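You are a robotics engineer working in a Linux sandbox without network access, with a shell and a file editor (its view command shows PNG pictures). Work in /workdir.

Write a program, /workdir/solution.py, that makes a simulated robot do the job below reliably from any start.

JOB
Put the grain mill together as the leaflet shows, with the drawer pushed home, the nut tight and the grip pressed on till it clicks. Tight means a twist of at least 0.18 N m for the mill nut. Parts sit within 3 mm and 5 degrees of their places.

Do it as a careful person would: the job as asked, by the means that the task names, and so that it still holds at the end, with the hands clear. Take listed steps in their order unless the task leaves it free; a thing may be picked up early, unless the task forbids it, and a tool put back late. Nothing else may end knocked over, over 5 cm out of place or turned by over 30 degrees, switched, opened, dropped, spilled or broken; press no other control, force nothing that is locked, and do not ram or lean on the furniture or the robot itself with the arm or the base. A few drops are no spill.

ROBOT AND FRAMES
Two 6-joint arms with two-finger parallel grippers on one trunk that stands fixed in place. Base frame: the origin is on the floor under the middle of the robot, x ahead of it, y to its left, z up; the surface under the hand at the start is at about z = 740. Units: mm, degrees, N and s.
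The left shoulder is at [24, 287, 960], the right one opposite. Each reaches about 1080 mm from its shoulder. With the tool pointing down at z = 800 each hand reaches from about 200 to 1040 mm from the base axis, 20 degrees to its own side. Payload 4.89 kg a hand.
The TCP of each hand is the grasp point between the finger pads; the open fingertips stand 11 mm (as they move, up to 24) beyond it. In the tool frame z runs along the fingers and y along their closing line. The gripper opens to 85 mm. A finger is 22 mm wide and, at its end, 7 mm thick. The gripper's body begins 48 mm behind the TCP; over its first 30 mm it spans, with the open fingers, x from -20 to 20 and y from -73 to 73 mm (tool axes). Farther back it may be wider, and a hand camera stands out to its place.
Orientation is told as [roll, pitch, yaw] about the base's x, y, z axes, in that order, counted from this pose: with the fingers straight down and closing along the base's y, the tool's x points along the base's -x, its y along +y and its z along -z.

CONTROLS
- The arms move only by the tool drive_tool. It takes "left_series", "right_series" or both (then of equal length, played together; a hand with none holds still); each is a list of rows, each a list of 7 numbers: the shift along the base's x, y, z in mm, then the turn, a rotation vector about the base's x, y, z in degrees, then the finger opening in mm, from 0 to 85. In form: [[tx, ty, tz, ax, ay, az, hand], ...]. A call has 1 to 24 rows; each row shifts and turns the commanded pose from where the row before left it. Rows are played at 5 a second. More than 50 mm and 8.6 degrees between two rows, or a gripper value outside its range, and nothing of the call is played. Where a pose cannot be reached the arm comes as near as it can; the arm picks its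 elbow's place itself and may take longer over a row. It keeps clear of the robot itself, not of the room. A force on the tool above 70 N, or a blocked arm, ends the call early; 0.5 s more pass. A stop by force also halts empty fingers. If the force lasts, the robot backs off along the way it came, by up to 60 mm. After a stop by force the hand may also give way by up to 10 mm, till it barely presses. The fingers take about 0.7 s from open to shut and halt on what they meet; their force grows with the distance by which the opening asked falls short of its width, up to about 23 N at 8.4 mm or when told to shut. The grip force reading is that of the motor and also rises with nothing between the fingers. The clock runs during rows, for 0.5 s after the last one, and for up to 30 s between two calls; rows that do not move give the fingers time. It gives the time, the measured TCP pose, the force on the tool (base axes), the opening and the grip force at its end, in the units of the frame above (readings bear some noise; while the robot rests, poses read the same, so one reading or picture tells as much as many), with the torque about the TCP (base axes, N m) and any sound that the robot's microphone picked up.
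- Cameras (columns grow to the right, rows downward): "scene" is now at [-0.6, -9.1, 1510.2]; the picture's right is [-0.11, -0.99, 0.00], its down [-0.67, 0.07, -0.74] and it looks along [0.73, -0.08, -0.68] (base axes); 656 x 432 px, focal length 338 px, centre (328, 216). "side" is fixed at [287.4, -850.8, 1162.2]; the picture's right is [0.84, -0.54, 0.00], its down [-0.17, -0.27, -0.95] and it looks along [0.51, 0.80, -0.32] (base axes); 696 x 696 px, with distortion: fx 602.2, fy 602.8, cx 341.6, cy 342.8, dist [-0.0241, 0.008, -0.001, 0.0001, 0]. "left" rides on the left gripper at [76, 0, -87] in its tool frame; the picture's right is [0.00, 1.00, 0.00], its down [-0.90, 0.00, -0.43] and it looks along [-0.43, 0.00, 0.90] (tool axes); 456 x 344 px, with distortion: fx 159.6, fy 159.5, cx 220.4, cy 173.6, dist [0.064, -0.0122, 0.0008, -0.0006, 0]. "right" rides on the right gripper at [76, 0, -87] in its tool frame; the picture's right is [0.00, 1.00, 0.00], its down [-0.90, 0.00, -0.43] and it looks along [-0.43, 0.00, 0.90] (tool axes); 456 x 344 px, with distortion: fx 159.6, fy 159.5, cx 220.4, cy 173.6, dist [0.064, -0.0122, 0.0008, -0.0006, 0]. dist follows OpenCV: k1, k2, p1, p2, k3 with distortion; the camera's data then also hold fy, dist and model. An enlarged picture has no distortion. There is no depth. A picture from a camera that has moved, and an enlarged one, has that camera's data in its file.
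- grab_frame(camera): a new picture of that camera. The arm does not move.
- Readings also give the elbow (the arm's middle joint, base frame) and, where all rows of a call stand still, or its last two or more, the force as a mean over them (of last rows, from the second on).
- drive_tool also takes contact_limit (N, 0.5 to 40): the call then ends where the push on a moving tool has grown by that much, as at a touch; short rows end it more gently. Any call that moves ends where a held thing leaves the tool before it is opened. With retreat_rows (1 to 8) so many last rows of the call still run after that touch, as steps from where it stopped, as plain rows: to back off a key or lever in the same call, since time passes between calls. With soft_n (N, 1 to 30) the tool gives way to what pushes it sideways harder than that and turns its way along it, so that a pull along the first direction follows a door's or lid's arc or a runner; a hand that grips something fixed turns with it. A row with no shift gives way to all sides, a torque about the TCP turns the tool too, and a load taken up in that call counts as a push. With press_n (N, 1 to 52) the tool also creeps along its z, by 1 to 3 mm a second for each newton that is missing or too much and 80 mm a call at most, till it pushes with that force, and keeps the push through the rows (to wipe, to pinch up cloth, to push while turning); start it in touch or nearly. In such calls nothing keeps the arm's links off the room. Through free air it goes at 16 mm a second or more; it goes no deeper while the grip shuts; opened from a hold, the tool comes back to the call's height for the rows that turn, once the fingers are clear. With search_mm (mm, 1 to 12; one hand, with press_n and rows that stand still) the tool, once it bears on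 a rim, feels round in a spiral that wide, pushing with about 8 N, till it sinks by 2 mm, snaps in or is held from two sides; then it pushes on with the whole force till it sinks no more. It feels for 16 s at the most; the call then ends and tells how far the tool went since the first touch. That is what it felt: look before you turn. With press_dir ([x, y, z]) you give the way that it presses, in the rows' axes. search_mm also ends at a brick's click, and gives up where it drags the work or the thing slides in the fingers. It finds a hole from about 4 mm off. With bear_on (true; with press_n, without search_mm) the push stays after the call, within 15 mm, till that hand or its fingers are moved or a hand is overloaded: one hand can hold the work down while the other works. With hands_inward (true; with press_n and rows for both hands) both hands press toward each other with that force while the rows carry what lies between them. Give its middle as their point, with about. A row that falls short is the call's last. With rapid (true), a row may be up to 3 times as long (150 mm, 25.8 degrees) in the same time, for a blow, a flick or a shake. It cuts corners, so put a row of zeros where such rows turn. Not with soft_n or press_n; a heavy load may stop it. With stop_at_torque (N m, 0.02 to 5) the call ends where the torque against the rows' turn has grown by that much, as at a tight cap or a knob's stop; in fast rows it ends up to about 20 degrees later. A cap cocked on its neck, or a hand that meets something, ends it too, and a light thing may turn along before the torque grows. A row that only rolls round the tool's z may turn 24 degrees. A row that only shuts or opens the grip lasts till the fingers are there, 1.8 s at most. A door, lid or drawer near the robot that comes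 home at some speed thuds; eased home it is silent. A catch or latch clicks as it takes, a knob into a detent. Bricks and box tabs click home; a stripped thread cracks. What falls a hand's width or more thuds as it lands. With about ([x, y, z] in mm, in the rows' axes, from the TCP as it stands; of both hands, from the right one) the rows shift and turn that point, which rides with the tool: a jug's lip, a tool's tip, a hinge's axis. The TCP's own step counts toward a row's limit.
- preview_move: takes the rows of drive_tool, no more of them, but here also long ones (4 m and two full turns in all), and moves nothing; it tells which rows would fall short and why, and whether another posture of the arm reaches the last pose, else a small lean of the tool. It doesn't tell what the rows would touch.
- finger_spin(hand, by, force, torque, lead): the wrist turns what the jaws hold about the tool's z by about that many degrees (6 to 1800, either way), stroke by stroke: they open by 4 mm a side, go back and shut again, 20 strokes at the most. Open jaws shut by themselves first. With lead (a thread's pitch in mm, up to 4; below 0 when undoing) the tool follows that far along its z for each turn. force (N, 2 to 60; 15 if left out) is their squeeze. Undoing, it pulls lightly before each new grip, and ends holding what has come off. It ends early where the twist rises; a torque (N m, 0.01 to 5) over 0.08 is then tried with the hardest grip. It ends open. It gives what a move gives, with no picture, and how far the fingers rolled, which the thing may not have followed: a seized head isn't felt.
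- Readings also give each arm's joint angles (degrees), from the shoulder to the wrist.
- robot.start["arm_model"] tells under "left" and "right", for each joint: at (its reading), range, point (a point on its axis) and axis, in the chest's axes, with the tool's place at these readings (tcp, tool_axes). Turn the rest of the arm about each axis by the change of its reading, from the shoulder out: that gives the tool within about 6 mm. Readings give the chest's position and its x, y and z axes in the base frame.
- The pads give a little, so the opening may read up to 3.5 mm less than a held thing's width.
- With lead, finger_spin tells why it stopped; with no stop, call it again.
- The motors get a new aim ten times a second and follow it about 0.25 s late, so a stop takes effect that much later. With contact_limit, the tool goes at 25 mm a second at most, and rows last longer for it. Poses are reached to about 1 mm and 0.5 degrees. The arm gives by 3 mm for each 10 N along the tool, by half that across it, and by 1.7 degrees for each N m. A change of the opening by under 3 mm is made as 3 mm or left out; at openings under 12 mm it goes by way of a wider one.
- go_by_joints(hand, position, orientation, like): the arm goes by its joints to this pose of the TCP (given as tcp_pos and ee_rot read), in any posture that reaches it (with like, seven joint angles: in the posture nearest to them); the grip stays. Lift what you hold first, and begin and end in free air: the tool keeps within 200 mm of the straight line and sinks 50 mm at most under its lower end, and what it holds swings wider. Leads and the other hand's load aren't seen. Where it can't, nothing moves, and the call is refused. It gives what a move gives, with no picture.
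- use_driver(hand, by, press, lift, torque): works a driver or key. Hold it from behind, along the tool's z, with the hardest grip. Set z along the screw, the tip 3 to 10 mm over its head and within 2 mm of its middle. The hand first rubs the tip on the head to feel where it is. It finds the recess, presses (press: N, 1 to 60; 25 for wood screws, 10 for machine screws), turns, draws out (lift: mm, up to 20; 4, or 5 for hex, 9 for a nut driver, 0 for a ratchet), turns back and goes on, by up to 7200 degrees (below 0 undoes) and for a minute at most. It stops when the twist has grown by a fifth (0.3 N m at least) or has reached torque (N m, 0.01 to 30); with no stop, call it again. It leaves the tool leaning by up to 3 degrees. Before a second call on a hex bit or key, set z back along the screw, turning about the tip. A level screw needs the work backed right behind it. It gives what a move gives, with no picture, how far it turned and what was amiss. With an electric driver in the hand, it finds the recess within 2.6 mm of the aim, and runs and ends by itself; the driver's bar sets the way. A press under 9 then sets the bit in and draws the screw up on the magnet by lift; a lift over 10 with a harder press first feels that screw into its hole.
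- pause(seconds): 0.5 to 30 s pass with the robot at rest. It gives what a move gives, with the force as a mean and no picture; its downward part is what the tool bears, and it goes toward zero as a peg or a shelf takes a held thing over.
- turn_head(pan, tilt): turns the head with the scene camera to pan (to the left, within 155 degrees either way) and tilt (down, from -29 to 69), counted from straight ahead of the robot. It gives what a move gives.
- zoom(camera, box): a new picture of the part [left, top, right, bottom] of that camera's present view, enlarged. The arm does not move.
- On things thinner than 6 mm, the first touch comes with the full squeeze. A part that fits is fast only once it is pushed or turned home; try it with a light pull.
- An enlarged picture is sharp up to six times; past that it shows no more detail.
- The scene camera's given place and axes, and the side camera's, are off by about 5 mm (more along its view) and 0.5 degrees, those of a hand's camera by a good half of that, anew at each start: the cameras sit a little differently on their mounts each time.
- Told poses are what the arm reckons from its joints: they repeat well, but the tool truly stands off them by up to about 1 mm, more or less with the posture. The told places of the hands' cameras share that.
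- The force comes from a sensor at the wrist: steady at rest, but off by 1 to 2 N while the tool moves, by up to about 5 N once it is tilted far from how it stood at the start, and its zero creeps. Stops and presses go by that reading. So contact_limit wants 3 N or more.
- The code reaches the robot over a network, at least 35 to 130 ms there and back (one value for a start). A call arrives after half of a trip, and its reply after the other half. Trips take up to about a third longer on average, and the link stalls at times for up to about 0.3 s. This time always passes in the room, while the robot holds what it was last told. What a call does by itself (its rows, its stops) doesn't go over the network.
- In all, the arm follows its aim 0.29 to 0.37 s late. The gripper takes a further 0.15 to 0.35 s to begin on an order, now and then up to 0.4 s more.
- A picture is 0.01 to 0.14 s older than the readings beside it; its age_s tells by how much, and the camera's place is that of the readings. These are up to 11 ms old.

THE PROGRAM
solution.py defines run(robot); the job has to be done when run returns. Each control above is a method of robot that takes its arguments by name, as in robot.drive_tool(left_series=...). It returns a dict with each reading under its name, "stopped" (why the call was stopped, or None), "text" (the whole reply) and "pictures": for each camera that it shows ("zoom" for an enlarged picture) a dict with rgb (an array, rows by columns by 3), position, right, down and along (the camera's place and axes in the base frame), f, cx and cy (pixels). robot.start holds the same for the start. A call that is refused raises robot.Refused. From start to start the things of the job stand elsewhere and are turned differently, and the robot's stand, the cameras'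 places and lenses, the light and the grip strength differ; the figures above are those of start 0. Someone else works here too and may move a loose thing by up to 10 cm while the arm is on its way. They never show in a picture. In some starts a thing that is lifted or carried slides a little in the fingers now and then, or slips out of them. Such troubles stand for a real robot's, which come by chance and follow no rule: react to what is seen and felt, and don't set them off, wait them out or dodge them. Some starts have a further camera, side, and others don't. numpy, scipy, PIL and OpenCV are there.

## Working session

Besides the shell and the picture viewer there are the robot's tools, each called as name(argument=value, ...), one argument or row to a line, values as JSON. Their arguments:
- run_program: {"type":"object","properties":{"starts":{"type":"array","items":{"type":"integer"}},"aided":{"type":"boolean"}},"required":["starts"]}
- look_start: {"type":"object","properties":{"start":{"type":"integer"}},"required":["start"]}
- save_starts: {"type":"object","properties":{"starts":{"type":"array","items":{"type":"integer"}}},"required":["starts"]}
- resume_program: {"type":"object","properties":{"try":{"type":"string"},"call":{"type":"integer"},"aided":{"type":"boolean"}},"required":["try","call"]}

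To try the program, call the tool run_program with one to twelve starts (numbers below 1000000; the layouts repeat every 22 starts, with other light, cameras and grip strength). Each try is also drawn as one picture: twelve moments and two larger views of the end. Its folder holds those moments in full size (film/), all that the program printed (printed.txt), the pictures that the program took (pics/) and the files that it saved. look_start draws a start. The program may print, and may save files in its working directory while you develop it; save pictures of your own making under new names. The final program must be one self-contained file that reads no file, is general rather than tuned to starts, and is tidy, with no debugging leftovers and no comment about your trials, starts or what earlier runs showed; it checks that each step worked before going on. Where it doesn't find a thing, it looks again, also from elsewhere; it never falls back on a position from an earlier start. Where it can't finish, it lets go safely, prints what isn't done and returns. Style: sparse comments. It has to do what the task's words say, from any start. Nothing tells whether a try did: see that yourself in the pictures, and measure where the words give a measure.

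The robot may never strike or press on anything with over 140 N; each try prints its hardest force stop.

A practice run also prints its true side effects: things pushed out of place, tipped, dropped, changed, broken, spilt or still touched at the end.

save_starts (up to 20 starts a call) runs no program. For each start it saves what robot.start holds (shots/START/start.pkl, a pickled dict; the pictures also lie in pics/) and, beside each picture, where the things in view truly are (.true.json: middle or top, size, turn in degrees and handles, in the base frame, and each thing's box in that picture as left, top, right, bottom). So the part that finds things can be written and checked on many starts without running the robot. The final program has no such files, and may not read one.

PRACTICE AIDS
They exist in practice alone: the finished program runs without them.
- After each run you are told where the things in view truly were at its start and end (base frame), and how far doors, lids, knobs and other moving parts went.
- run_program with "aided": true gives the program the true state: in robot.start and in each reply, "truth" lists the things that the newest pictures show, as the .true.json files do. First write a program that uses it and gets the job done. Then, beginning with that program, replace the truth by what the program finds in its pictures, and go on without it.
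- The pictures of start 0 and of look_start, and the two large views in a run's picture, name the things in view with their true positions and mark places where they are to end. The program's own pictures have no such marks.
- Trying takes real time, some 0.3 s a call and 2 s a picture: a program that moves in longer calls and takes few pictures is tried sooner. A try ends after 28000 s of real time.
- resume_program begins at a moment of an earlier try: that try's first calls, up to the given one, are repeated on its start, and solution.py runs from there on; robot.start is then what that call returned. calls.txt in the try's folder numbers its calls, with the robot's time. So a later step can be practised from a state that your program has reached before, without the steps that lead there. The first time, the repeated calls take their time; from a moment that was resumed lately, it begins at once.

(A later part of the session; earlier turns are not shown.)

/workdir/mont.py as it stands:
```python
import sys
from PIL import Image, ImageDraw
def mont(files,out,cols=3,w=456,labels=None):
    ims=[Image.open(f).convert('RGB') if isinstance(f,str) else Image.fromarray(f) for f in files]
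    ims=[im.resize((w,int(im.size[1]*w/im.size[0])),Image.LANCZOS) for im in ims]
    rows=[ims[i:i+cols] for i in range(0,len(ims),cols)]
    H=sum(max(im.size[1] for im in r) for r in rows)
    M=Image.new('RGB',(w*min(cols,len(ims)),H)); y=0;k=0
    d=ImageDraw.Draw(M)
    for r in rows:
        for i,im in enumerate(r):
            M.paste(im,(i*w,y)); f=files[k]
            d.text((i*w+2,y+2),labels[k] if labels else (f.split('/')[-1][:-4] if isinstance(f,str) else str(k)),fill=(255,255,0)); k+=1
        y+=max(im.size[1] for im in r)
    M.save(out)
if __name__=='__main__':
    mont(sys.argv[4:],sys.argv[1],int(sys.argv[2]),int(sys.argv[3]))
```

View /workdir/pics/m.png

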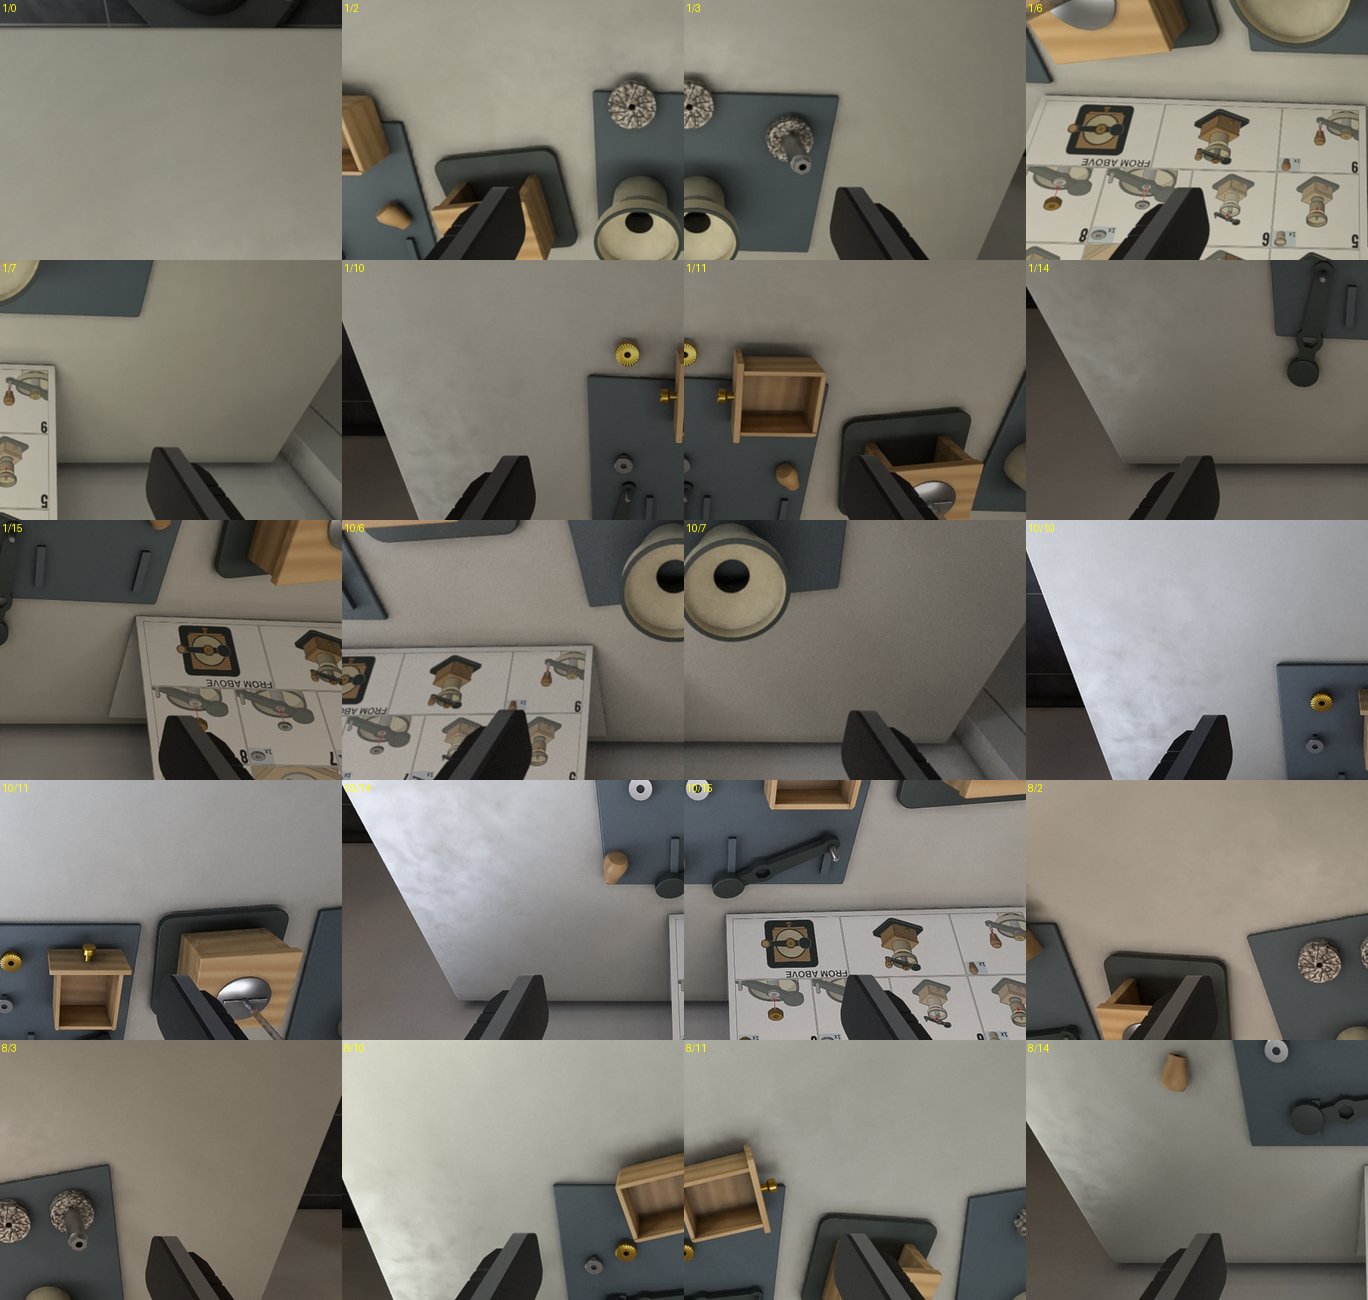

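View /workdir/pics/m1.png

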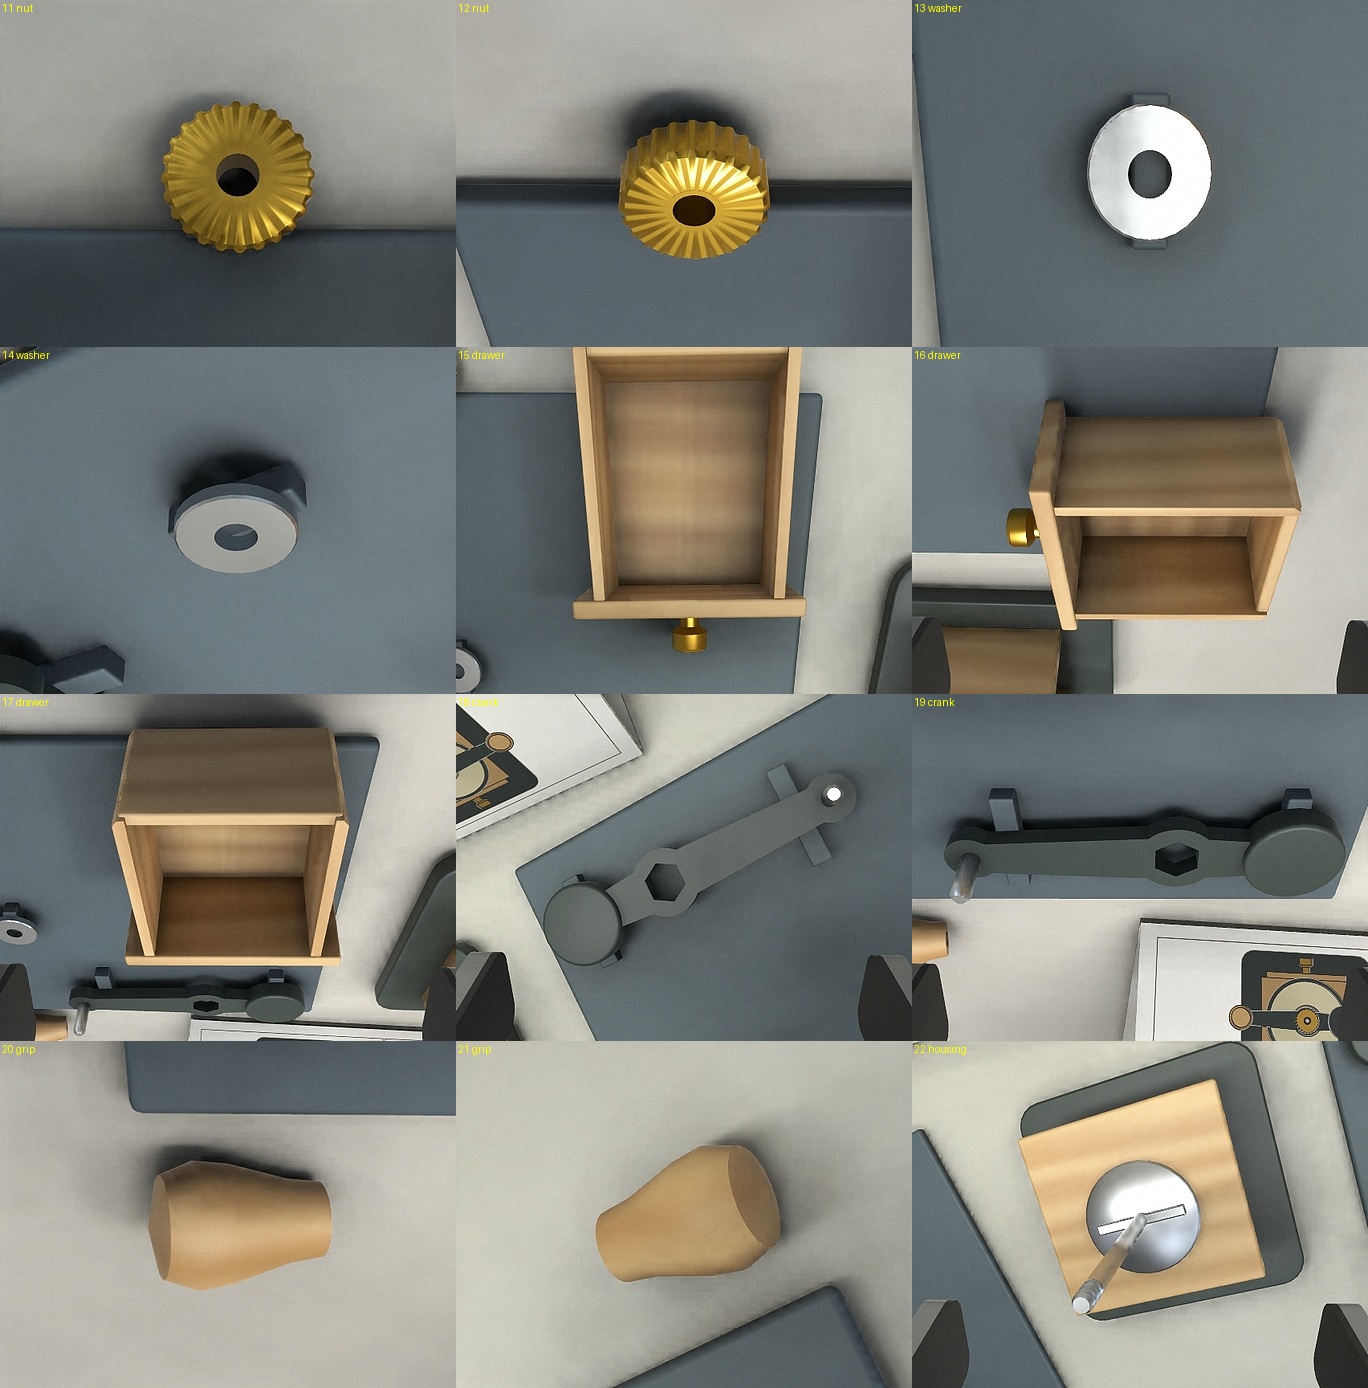

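```bash
cd /workdir; ls -la . src dev; mv src/c2_find.py src/cc_find.py; cat dev/env.py; cat solution.py
```

```text
.:
total 56
drwxr-xr-x  9 agent agent 4096 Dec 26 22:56 .
drwxr-xr-x 22 root  root  4096 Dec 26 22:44 ..
drwxr-xr-x  2 agent agent 4096 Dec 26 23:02 __pycache__
drwxr-xr-x  2 agent agent 4096 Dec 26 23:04 dev
-rw-r--r--  1 agent agent 2934 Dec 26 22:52 lib0.py
-rw-r--r--  1 agent agent  845 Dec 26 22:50 mont.py
drwxr-xr-x  2 agent agent 4096 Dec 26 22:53 pics
drwxr-xr-x 17 agent agent 4096 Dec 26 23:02 runs
drwxr-xr-x 13 agent agent 4096 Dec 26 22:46 shots
-rw-r--r--  1 agent agent  634 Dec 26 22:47 show_truth.py
-rw-r--r--  1 agent agent 1369 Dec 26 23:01 solution.py
drwxr-xr-x  2 agent agent 4096 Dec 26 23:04 src
drwxr-xr-x  3 agent agent 4096 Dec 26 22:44 start0

dev:
total 60
drwxr-xr-x 2 agent agent 4096 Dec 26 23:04 .
drwxr-xr-x 9 agent agent 4096 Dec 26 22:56 ..
-rw-r--r-- 1 agent agent 3974 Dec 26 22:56 dims.py
-rw-r--r-- 1 agent agent  876 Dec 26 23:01 env.py
-rw-r--r-- 1 agent agent 4362 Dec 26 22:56 meas.pkl
-rw-r--r-- 1 agent agent 4402 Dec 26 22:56 meas2.pkl
-rw-r--r-- 1 agent agent 4542 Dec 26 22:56 measure.py
-rw-r--r-- 1 agent agent  680 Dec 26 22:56 measure2.py
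-rw-r--r-- 1 agent agent  401 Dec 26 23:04 sv.py
-rw-r--r-- 1 agent agent 1483 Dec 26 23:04 t_col.py
-rw-r--r-- 1 agent agent 2007 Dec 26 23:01 t_kin.py
-rw-r--r-- 1 agent agent 1371 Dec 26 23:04 t_misc.py

src:
total 56
drwxr-xr-x 2 agent agent 4096 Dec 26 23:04 .
drwxr-xr-x 9 agent agent 4096 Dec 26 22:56 ..
-rw-r--r-- 1 agent agent 6976 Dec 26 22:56 a_geo.py
-rw-r--r-- 1 agent agent 4905 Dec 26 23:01 b_parts.py
-rw-r--r-- 1 agent agent 2042 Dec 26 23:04 c2_find.py
-rw-r--r-- 1 agent agent 7451 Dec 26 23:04 c_see.py
-rw-r--r-- 1 agent agent 8228 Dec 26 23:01 d_arm.py
-rw-r--r-- 1 agent agent 4261 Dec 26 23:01 e_hand.py
import sys,glob,os,pickle,json,time
sys.path[:0]=['/workdir','/workdir/dev']
PIXEL_SHIFT=-0.5; FAINT_EDGE=3.0; EDGE_NOISE=1.0
for _f in sorted(glob.glob('/workdir/src/*.py')): exec(compile(open(_f).read(),_f,'exec'))
from mont import mont
TRUE={'mill housing':'housing','flour drawer':'drawer','bed stone':'bed stone','runner stone':'runner','hopper':'hopper','crank':'crank','thrust washer':'washer','mill nut':'nut','crank grip':'grip','stone board':'stone board','crank board':'crank board','mill leaflet':'leaflet'}
def overlay(v,items,z=1,col=(255,0,0)):
    im=cv2.resize(v.rgb,None,fx=z,fy=z,interpolation=cv2.INTER_CUBIC)
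    for s,T in items:
        idx=v.outline(s,T,most=900)
        if len(idx)==0: continue
        uv=v.project(s,T,idx)[1]
        for u in uv: cv2.circle(im,tuple(int(x) for x in np.round(((u+.5)*z-.5)*8)),4,col,-1,cv2.LINE_AA,3)
    return im
exec(open('/workdir/dev/env.py').read())
class Cell:
    def __init__(s,robot):
        s.robot=robot; s.reading=robot.start; s.mounts={'left':np.eye(4),'right':np.eye(4)}; s.truth={}
    def call(s,name,**k):
        r=getattr(s.robot,name)(**k); s.reading=r
        for t in r.get('truth',[]): s.truth[t['name']]=t
        return r
def run(robot):
    c=Cell(robot); H={s:Hand(c,s) for s in('left','right')}; out=[]
    def go(h,T):
        r=h.follow(h.arm.pose(h.sweep(h.arm.joints(h.pose),h.arm.joints(T))))
        if r: print(r)
    for s,h in H.items(): go(h,shift(480,-h.arm.sign*480,1080)@DOWN)
    for s,h in H.items():
        y=-h.arm.sign
        for T in (shift(590,y*240,1080)@DOWN, shift(830,y*260,1070)@turn('y',-12)@DOWN):
            go(h,T); print(np.round(h.pose[:3,3]-T[:3,3],1))
            for v in h.tiles(): out.append(dict(pic=dict(rgb=v.rgb,f=v.f,cx=v.centre[0]-PIXEL_SHIFT,cy=v.centre[1]-PIXEL_SHIFT,position=v.told[:3,3],right=v.told[:3,0],down=v.told[:3,1],along=v.told[:3,2]),hand=s,pose=h.pose,w=h.width))
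            c.call('pause',seconds=0.5)
        go(h,shift(480,y*480,1080)@DOWN)
    sc=robot.grab_frame(camera='scene')
    for t in sc['truth']+robot.start['truth']: c.truth[t['name']]=t
    pickle.dump(dict(views=out,truth=c.truth,scene=sc['pictures']['scene']),open('survey.pkl','wb'))
    print(c.truth.get('mill leaflet'))
```

```bash
cd /workdir; cat src/a_geo.py src/b_parts.py
```

```text
"""Assembles the grain mill: finds each part by fitting its shape to the hand cameras' pictures, plans a
clear grasp and path, fits the part by sight and touch, and checks it before going on."""
import itertools

import cv2
import numpy as np
from scipy.spatial.transform import Rotation

UP = np.array([0.0, 0.0, 1.0])


# ---------------------------------------------------------------- poses

def turn(axis, degrees):
    axis = np.eye(3)['xyz'.index(axis)] if isinstance(axis, str) else unit(axis)
    T = np.eye(4)
    T[:3, :3] = Rotation.from_rotvec(axis * degrees, degrees=True).as_matrix()
    return T


def shift(x=0.0, y=0.0, z=0.0):
    T = np.eye(4)
    T[:3, 3] = x, y, z
    return T


def inverse(T):
    I = np.eye(4)
    I[:3, :3] = T[:3, :3].T
    I[:3, 3] = -T[:3, :3].T @ T[:3, 3]
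    return I


def apply(T, points):
    return np.asarray(points, float) @ T[:3, :3].T + T[:3, 3]


def unit(v):
    v = np.asarray(v, float)
    return v / np.maximum(np.linalg.norm(v, axis=-1, keepdims=True), 1e-12)


def wrap(angle, period=360.0):
    return (angle + period / 2) % period - period / 2


def heading(v):
    return float(np.degrees(np.arctan2(v[1], v[0])))


def angle_between(a, b):
    return float(np.degrees(np.arccos(np.clip(unit(a) @ unit(b), -1, 1))))


def twist_between(A, B):
    return Rotation.from_matrix(B[:3, :3] @ A[:3, :3].T).as_rotvec(degrees=True)


def distance(A, B):
    return float(np.linalg.norm(A[:3, 3] - B[:3, 3]))


def nudged(T, step, about=None):
    """T shifted by step[:3] and turned by step[3:] (degrees) round a point, by default its own origin."""
    about = T[:3, 3] if about is None else about
    D = np.eye(4)
    D[:3, :3] = Rotation.from_rotvec(step[3:], degrees=True).as_matrix()
    D[:3, 3] = about + step[:3] - D[:3, :3] @ about
    return D @ T


# ---------------------------------------------------------------- shapes

class Shape:
    """Coloured triangles, and edges that each know the normals of their two faces."""

    def __init__(self):
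        self.tris, self.paint, self.edges = [], [], []
        self.frame = np.eye(4)

    def at(self, frame):
        self.frame = frame
        return self

    def face(self, corners, paint):
        corners = apply(self.frame, corners)
        for i in range(1, len(corners) - 1):
            self.tris.append(corners[[0, i, i + 1]])
            self.paint.append(paint)
        return self

    def edge(self, a, b, n1, n2, sharp=True):
        R = self.frame[:3, :3]
        self.edges.append([*apply(self.frame, a), *apply(self.frame, b), *R @ n1, *R @ n2, sharp])

    def wall(self, outline, z0, z1, paint, rims=(True, True)):
        outline = np.asarray(outline, float)
        sides = np.roll(outline, -1, 0) - outline
        normals = unit(np.c_[sides[:, 1], -sides[:, 0], np.zeros(len(sides))])
        for i, (a, b) in enumerate(zip(outline, outline + sides)):
            self.face([(*a, z0), (*b, z0), (*b, z1), (*a, z1)], paint)
            self.edge((*a, z0), (*a, z1), normals[i - 1], normals[i], normals[i - 1] @ normals[i] < 0.8)
            for z, n, wanted in ((z0, -UP, rims[0]), (z1, UP, rims[1])):
                if wanted:
                    self.edge((*a, z), (*b, z), normals[i], n)
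        return self

    def prism(self, outline, z0, z1, paint, rims=(True, True)):
        self.face([(*p, z1) for p in outline], paint)
        self.face([(*p, z0) for p in outline[::-1]], paint)
        return self.wall(outline, z0, z1, paint, rims)

    def box(self, x0, x1, y0, y1, z0, z1, paint, rims=(True, True)):
        return self.prism(rectangle(x0, x1, y0, y1), z0, z1, paint, rims)

    def lathe(self, profile, paint, n=36):
        """Turns (radius, height) points, listed with the solid on their left, about z."""
        profile = np.asarray(profile, float)
        paints = [paint] * len(profile) if isinstance(paint, str) else paint
        slopes = unit(np.diff(profile, axis=0))

        def point(j, k):
            a = 2 * np.pi * k / n
            return profile[j, 0] * np.cos(a), profile[j, 0] * np.sin(a), profile[j, 1]

        def normal(j, k):
            a = 2 * np.pi * (k + 0.5) / n
            return np.array([slopes[j, 1] * np.cos(a), slopes[j, 1] * np.sin(a), -slopes[j, 0]])

        for j, k in itertools.product(range(len(slopes)), range(n)):
            self.face([point(j, k), point(j, k + 1), point(j + 1, k + 1), point(j + 1, k)], paints[j])
            self.edge(point(j, k), point(j + 1, k), normal(j, k - 1), normal(j, k), False)
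            if j and profile[j, 0] > 0:
                sharp = slopes[j - 1] @ slopes[j] < 0.75 or paints[j - 1] != paints[j]
                self.edge(point(j, k), point(j, k + 1), normal(j - 1, k), normal(j, k), sharp)
        return self

    def done(self, spacing=2.0):
        tris, edges = np.array(self.tris), np.array(self.edges, float)
        cross = np.cross(tris[:, 1] - tris[:, 0], tris[:, 2] - tris[:, 0])
        area = np.linalg.norm(cross, axis=1) / 2
        real = area > 1e-6
        self.tris, self.normals, area = tris[real], unit(cross[real]), area[real]
        self.paint = np.array(self.paint)[real]

        length = np.linalg.norm(edges[:, 3:6] - edges[:, :3], axis=1)
        counts = np.maximum(1, np.round(length / spacing)).astype(int)
        self.owner = np.repeat(np.arange(len(edges)), counts)
        self.along = np.concatenate([(np.arange(c) + 0.5) / c for c in counts])[:, None]
        e = edges[self.owner]
        self.dots = e[:, :3] + self.along * (e[:, 3:6] - e[:, :3])
        self.tangents, self.sides = unit(e[:, 3:6] - e[:, :3]), e[:, 6:12].reshape(-1, 2, 3)
        self.sharp, self.span = e[:, 12] > 0, (length / counts)[self.owner]

        rng = np.random.default_rng(0)
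        count = int(np.clip(area.sum() / 20, 600, 3000))
        self.skin_face = rng.permutation(np.searchsorted(np.cumsum(area), (np.arange(count) + 0.5) / count * area.sum()))
        self.skin = np.einsum('nk,nkj->nj', rng.dirichlet(np.ones(3), count), self.tris[self.skin_face])
        corners = self.tris.reshape(-1, 3)
        self.low, self.high = corners.min(0), corners.max(0)
        self.middle = (self.low + self.high) / 2
        self.radius = float(np.linalg.norm(corners - self.middle, axis=1).max())
        cloud = np.vstack([corners, self.dots, self.skin])
        self.cloud = cloud[np.unique(np.floor(cloud / 5).astype(int), axis=0, return_index=True)[1]]
        return self


def rectangle(x0, x1, y0, y1):
    return [(x0, y0), (x1, y0), (x1, y1), (x0, y1)]


def arc(x, y, radius, start, end, n):
    return [(x + radius * np.cos(a), y + radius * np.sin(a)) for a in np.radians(np.linspace(start, end, n))]


def rounded_square(half, radius):
    c = half - radius
    return [p for k, (x, y) in enumerate(((c, c), (-c, c), (-c, -c), (c, -c)))
            for p in arc(x, y, radius, 90 * k, 90 * k + 90, 6)]


def hexagon(across, start=0.0):
    return arc(0, 0, across / np.sqrt(3), start, start + 300, 6)
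# ---------------------------------------------------------------- the things on the table (mm)

TABLE = 740.0
BOARD = 8.0
SHAFT_TOP = 203.0
CRANK_THROW = 85.0


def housing_shape():
    s = Shape().prism(rounded_square(84.7, 18), 0, 13.5, 'iron')
    s.wall([(-54.7, -49.3), (-43.3, -49.3), (-43.3, 48), (43.3, 48), (43.3, -49.3), (54.7, -49.3), (54.7, 60),
            (-54.7, 60)], 13.5, 70, 'wood', (True, False))
    s.box(-58.6, 58.6, -51, 62.6, 70, 80.6, 'wood')
    s.lathe([(33.4, 80.6), (33.4, 83), (0, 83)], 'steel', 48).box(-25.8, 25.8, -1.9, 1.9, 83, 87, 'steel')
    return s.lathe([(3.9, 83), (3.9, SHAFT_TOP - 1.1), (2.8, SHAFT_TOP), (0, SHAFT_TOP)], 'steel', 16).done(2.5)


def drawer_shape():
    s = Shape().box(-51.6, 51.6, -7.6, 0, 0, 52.4, 'wood').box(-39, 39, 89.3, 93.5, 0, 49.8, 'wood')
    s.prism([(37.3, 0), (42.1, 0), (42.1, 91), (39.5, 93.5), (37.3, 93.5)], 0, 51.7, 'wood')
    s.prism([(-37.3, 93.5), (-39.5, 93.5), (-42.1, 91), (-42.1, 0), (-37.3, 0)], 0, 51.7, 'wood')
    s.box(-37.3, 37.3, 0, 89.3, 0, 4, 'wood', (False, False))
    s.at(shift(z=27.8) @ turn('x', 90))
    return s.lathe([(4.5, 7.6), (4.5, 15.2), (8.5, 17), (8.5, 27), (0, 27)], 'brass', 20).done(2.5)


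def bed_shape():
    return Shape().lathe([(4.4, 0), (29, 0), (29, 20), (4.4, 20), (4.4, 0)], 'granite', 48).done()


def furrow_shape():
    s = Shape()
    for k in range(12):
        s.at(turn('z', 30 * k) @ shift(*FURROW[:2]) @ turn('z', FURROW[2]))
        s.box(-FURROW[3], FURROW[3], -0.8, 0.8, 19.9, 20, 'dark', (False, True))
    return s.done()


def hex_shape():
    s = Shape().wall(hexagon(17.1, 30), 75.5, 83, 'steel')
    for a, b in zip(hexagon(17.1, 30), hexagon(17.1, 90)):
        s.face([(*np.multiply(a, 0.46), 83), (*a, 83), (*b, 83), (*np.multiply(b, 0.46), 83)], 'steel')
    return s


def runner_shape():
    s = hex_shape().lathe([(4.5, 0), (29, 0), (29, 19.6), (11.8, 19.6), (11.8, 74.3), (10.8, 75.5), (8, 75.5)],
                          ['granite'] * 3 + ['steel'] * 3, 48)
    return s.lathe([(5.2, 83.02), (4.5, 83.02), (4.5, 0), (5.2, -0.02)], 'dark', 20).done()


def hopper_shape():
    profile = [(34.5, 0), (38.1, 0), (38.1, 46.2), (26.4, 53.2), (52.7, 76), (52.7, 92), (53.2, 92.1), (53.2, 94.3),
               (49, 94.3), (49, 76.2), (18.9, 52.2), (18.9, 48), (34.5, 42), (34.5, 0)]
    return Shape().lathe(profile, ['cream'] * 6 + ['iron'] * 2 + ['cream'] * 5, 48).done(2.5)


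def crank_shape():
    hub = arc(0, 0, 16.6, 44, 141, 9)
    side = arc(CRANK_THROW, 0, 11.1, 0, 131, 9) + hub + [(-29.7, 10.5)]
    outline = side + [(x, -y) for x, y in side[:0:-1]]
    s = Shape().wall(outline, 0, 7.8, 'iron').wall(hexagon(17.5, 30)[::-1], 0, 7.8, 'iron')
    pieces = [arc(CRANK_THROW, 0, 11.1, 0, 345, 24), [(8.8, -11.6), (78, -8.4), (78, 8.4), (8.8, 11.6)],
              rectangle(-30, -8.8, -10.5, 10.5)]
    for a in (30, 90, 210, 270):
        pieces.append(arc(0, 0, 10.1, a + 60, a, 2) + arc(0, 0, 16.6, a, a + 60, 5))
    for piece in pieces:
        s.face([(*p, 7.8) for p in piece], 'iron').face([(*p, 0) for p in piece[::-1]], 'iron')
    s.at(shift(-47.8)).lathe([(0, 0), (20.8, 0), (20.8, 10.2), (0, 10.2)], 'iron')
    return s.at(shift(CRANK_THROW)).lathe([(3.6, 7.8), (3.6, 28.8), (2.6, 29.8), (0, 29.8)], 'steel', 16).done()


def washer_shape():
    return Shape().lathe([(4.25, 0), (12.8, 0), (12.8, 3.8), (4.25, 3.8), (4.25, 0)], 'steel').done()


def nut_shape():
    return Shape().lathe([(4.2, 0), (7.2, 0), (7.2, 5), (14.4, 5), (14.4, 16.2), (4.2, 16.2), (4.2, 0)], 'brass').done()


def grip_shape():
    profile = [(0, 20), (3.9, 20), (3.9, 0), (8.5, 0), (10.2, 9.7), (14, 22.7), (15.1, 30.9), (12.1, 38.4), (0, 41.5)]
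    return Shape().lathe(profile, 'wood').done()


def board_shape(rests=()):
    s = Shape().box(-120, 120, -130, 130, 0, BOARD, 'board')
    for x, y, half_x, half_y in rests:
        s.box(x - half_x, x + half_x, y - half_y, y + half_y, BOARD, 2 * BOARD, 'board')
    return s.done(4)


def leaflet_shape():
    s = Shape().at(turn('x', -LEAFLET[2]))
    for z in np.linspace(0, LEAFLET[1], 31)[:-1]:
        s.face([(x, 0, h) for x, h in rectangle(-LEAFLET[0], LEAFLET[0], z, z + LEAFLET[1] / 30)], 'paper')
    corners = [(x, 0, z) for x, z in rectangle(-LEAFLET[0], LEAFLET[0], 0, LEAFLET[1])]
    front = np.array([0.0, -1.0, 0.0])
    for a, b in zip(corners, corners[1:] + corners[:1]):
        s.edge(a, b, front, front)
    return s.done(6)


FURROW = (17, 0, 20, 9)
LEAFLET = (210, 297, 25)
SHAPES = {'housing': housing_shape(), 'drawer': drawer_shape(), 'bed stone': bed_shape(), 'runner': runner_shape(),
          'hopper': hopper_shape(), 'crank': crank_shape(), 'washer': washer_shape(), 'nut': nut_shape(),
          'grip': grip_shape(), 'stone board': board_shape(), 'leaflet': leaflet_shape(),
          'crank board': board_shape([(28, 85, 4, 20), (-88, 85, 4, 22), (70, 0, 3.3, 15)])}
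```

```bash
cd /workdir; cat src/c_see.py src/cc_find.py
```

```text
# ---------------------------------------------------------------- pictures

class View:
    """An enlarged picture with its camera; `mounts` holds each camera's correction."""

    def __init__(self, picture, camera, mounts, blockers=()):
        self.rgb = np.asarray(picture['rgb'])
        self.height, self.width = self.rgb.shape[:2]
        self.f, self.centre = float(picture['f']), np.array([picture['cx'], picture['cy']], float) + PIXEL_SHIFT
        self.told = shift(*picture['position'])
        axes = np.array([picture['right'], picture['down'], picture['along']], float).T
        self.told[:3, :3] = Rotation.from_matrix(axes).as_matrix()
        self.camera, self.mounts, self.blockers = camera, mounts, list(blockers)
        self.tone = np.sqrt(cv2.GaussianBlur(self.rgb.astype(np.float32), (0, 0), 0.7) + 6) * 20

    @property
    def pose(self):
        return self.told @ self.mounts[self.camera]

    def local(self, points):
        return apply(inverse(self.pose), points)

    def pixels(self, q):
        return self.centre + self.f * q[..., :2] / np.maximum(q[..., 2:], 1e-3)

    def within(self, uv, margin=3):
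        return (uv > margin).all(-1) & (uv[..., 0] < self.width - 1 - margin) & (uv[..., 1] < self.height - 1 - margin)

    def index(self, uv):
        ij = (uv + 0.5).astype(np.int32)
        return np.clip(ij[..., 1], 0, self.height - 1), np.clip(ij[..., 0], 0, self.width - 1)

    def silhouette(self, things, grow=0):
        mask = np.zeros((self.height, self.width), np.uint8)
        for shape, pose in things:
            q = self.local(apply(pose, shape.tris))
            for corners in self.pixels(q[(q[..., 2] > 5).all(1)]):
                cv2.fillConvexPoly(mask, np.round(np.clip(corners, -9000, 9000)).astype(np.int32), 1)
        return cv2.dilate(mask, np.ones((2 * grow + 1,) * 2, np.uint8)) > 0

    def clear_pixels(self):
        clear = ~self.silhouette(self.blockers, 8)
        clear[[0, -1]] = clear[:, [0, -1]] = False
        return clear.astype(np.uint8)

    def hidden(self, q, things, slack=1.0):
        """Which points (camera frame) lie behind one of the (shape, pose) things."""
        covered = np.zeros(len(q), bool)
        rays = unit(q)
        ends = (q - slack * rays).astype(np.float32)
        for shape, pose in things:
            T = inverse(self.pose) @ pose
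            middle = apply(T, shape.middle)
            near = np.flatnonzero(~covered & (np.linalg.norm(np.cross(rays, middle), axis=1) < shape.radius))
            if not len(near):
                continue
            tris, normals = apply(T, shape.tris), shape.normals @ T[:3, :3].T
            offset = np.einsum('ij,ij->i', normals, tris[:, 0])
            tris, normals, offset = tris[offset < 0], normals[offset < 0], offset[offset < 0]
            hit = ends[near] @ normals.T.astype(np.float32) < offset
            for a, b in ((1, 0), (2, 1), (0, 2)):
                hit &= ends[near] @ np.cross(tris[:, a], tris[:, b]).T.astype(np.float32) >= 0
            covered[near] = hit.any(1)
        return covered

    def outline(self, shape, pose, others=(), most=500):
        """Indices of the shape's edge points that this view should show."""
        T = inverse(self.pose) @ pose
        q = apply(T, shape.dots)
        facing = np.einsum('nkj,nj->nk', shape.sides @ T[:3, :3].T, q) < 0
        shown = np.where(shape.sharp, facing.any(1), facing[:, 0] != facing[:, 1])
        index = np.flatnonzero(shown & (q[:, 2] > 20) & self.within(self.pixels(q)))
        if len(index) > 2 * most:
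            index = index[np.linspace(0, len(index) - 1, 2 * most).astype(int)]
        index = index[~self.hidden(q[index], [(shape, pose), *others, *self.blockers])]
        return index[np.linspace(0, len(index) - 1, min(most, len(index))).astype(int)]

    def project(self, shape, pose, index):
        """Camera points, pixels, picture normals and picture lengths of the indexed edge points."""
        T = inverse(self.pose) @ pose
        q, t = apply(T, shape.dots[index]), shape.tangents[index] @ T[:3, :3].T
        run = t[:, :2] - q[:, :2] * t[:, 2:] / q[:, 2:]
        normal = unit(np.c_[-run[:, 1], run[:, 0]])
        return q, self.pixels(q), normal, np.minimum(np.linalg.norm(run, axis=1), 1) * shape.span[index]

    def steps_across(self, uv, normal, reach):
        """Offsets along each normal, and the strength of the picture's edge where it peaks there."""
        count = int(np.ceil(reach)) + 2
        offsets = np.arange(-count, count + 1.0)
        sideways = np.c_[normal[:, 1], -normal[:, 0]]
        line = uv[:, None] + offsets[None, :, None] * normal[:, None]
        profile = sum(cv2.remap(self.tone, (line + s * sideways[:, None]).astype(np.float32), None, cv2.INTER_LINEAR,
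                                borderMode=cv2.BORDER_REPLICATE) for s in (-2, -0.7, 0.7, 2)) / 4
        change = (profile[:, 2:] - profile[:, :-2]) / 2
        grey = change.mean(2)
        slope = np.sqrt(grey ** 2 + 3 * ((change - grey[..., None]) ** 2).mean(2))
        before, here, after = slope[:, :-2], slope[:, 1:-1], slope[:, 2:]
        peak = (here >= before) & (here > after)
        exact = offsets[2:-2] + np.where(peak, 0.5 * (before - after) / np.minimum(before - 2 * here + after, -1e-6), 0)
        return exact, np.where(peak, here ** 2 / (here ** 2 + FAINT_EDGE ** 2), 0)

    def match(self, shape, pose, index, reach):
        """For each edge point: miss (mm), weight, and the direction in which moving it closes the miss."""
        q, uv, normal, length = self.project(shape, pose, index)
        scale = q[:, 2] / self.f
        sigma = np.maximum(reach / scale, 1.0)[:, None]
        offsets, strength = self.steps_across(uv, normal, min(2.5 * sigma.max(), 45))
        merit = strength * np.exp(-0.5 * (offsets / sigma) ** 2)
        best = (np.arange(len(q)), merit.argmax(1))
        pull = np.c_[normal, -np.einsum('ij,ij->i', normal, q[:, :2]) / q[:, 2]]
        return offsets[best] * scale, merit[best], length, pull, q


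def fit(shape, pose, views, spread, reaches=(3, 2, 1.2, 0.7, 0.4), others=(), axes=np.eye(3)):
    """Moves the shape onto the views' edges. `spread` is how far it may be off along and about `axes`.
    Returns the pose, the share of its edges that the views show, and the pose's uncertainty."""
    prior, moved = np.diag(1 / np.square(np.asarray(spread, float))), np.zeros(6)
    basis = np.kron(np.eye(2), axes)
    share, H = 0.0, prior
    for k, reach in enumerate(np.repeat(reaches, 2)):
        if k % 4 == 0:
            shown = [view.outline(shape, pose, others) for view in views]
        middle = apply(pose, shape.middle)
        H, g, found, total = prior.copy(), -prior @ moved, 0.0, 1e-9
        for view, index in zip(views, shown):
            if len(index) < 5:
                continue
            miss, merit, length, pull, q = view.match(shape, pose, index, reach)
            pull = pull @ view.pose[:3, :3].T
            J = np.c_[pull, np.radians(np.cross(apply(view.pose, q) - middle, pull))] @ basis
            weight = merit * length / EDGE_NOISE
            H += J.T @ (J * weight[:, None])
            g += J.T @ (weight * miss)
            found, total = found + merit @ length, total + length.sum()
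        step = np.linalg.solve(H, g)
        moved += step
        pose, share = nudged(pose, basis @ step, middle), found / total
    return pose, share, np.sqrt(np.diag(np.linalg.inv(H)))
class Overview(View):
    """Pictures from one place, joined as if taken straight down, with maps of edges and of each paint."""

    def __init__(self, views, scale=1.0, extent=520.0):
        eye = views[0].pose[:3, 3]
        frame = shift(*eye) @ turn('x', 180)
        f = (eye[2] - TABLE) / scale
        maps, corners = [], []
        for v in views:
            lens = np.array([[v.f, 0, v.centre[0]], [0, v.f, v.centre[1]], [0, 0, 1]])
            maps.append(lens @ v.pose[:3, :3].T @ frame[:3, :3])
            rays = np.array([(x, y, 1) for x in (0, v.width) for y in (0, v.height)]) @ np.linalg.inv(maps[-1]).T
            corners.append(np.clip(f * rays[:, :2] / np.maximum(rays[:, 2:], 0.05), -extent / scale, extent / scale))
        low, size = np.vstack(corners).min(0), np.ceil(np.ptp(np.vstack(corners), axis=0)).astype(int) + 1
        to_ray = np.array([[1 / f, 0, low[0] / f], [0, 1 / f, low[1] / f], [0, 0, 1]])
        total, weight = np.zeros((size[1], size[0], 3), np.float32), np.full((size[1], size[0]), 1e-6, np.float32)
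        for v, M in zip(views, maps):
            share = np.minimum(cv2.distanceTransform(v.clear_pixels(), cv2.DIST_L2, 3), 30)
            rgb = cv2.GaussianBlur(v.rgb.astype(np.float32), (0, 0), max(0.3, 0.35 * v.f / f))
            share, rgb = (cv2.warpPerspective(im, M @ to_ray, tuple(size), flags=cv2.INTER_LINEAR | cv2.WARP_INVERSE_MAP)
                          for im in (share, rgb))
            total, weight = total + rgb * share[..., None], weight + share
        self.valid = cv2.erode((weight > 0.5).astype(np.uint8), np.ones((7, 7), np.uint8)) > 0
        picture = dict(rgb=(total / weight[..., None]).astype(np.uint8), f=f, cx=-low[0] - PIXEL_SHIFT,
                       cy=-low[1] - PIXEL_SHIFT, position=eye, right=frame[:3, 0], down=frame[:3, 1], along=frame[:3, 2])
        super().__init__(picture, 'down', {'down': np.eye(4)})
        self.scale = scale

    def within(self, uv, margin=3):
        return super().within(uv, margin) & self.valid[self.index(uv)]
```

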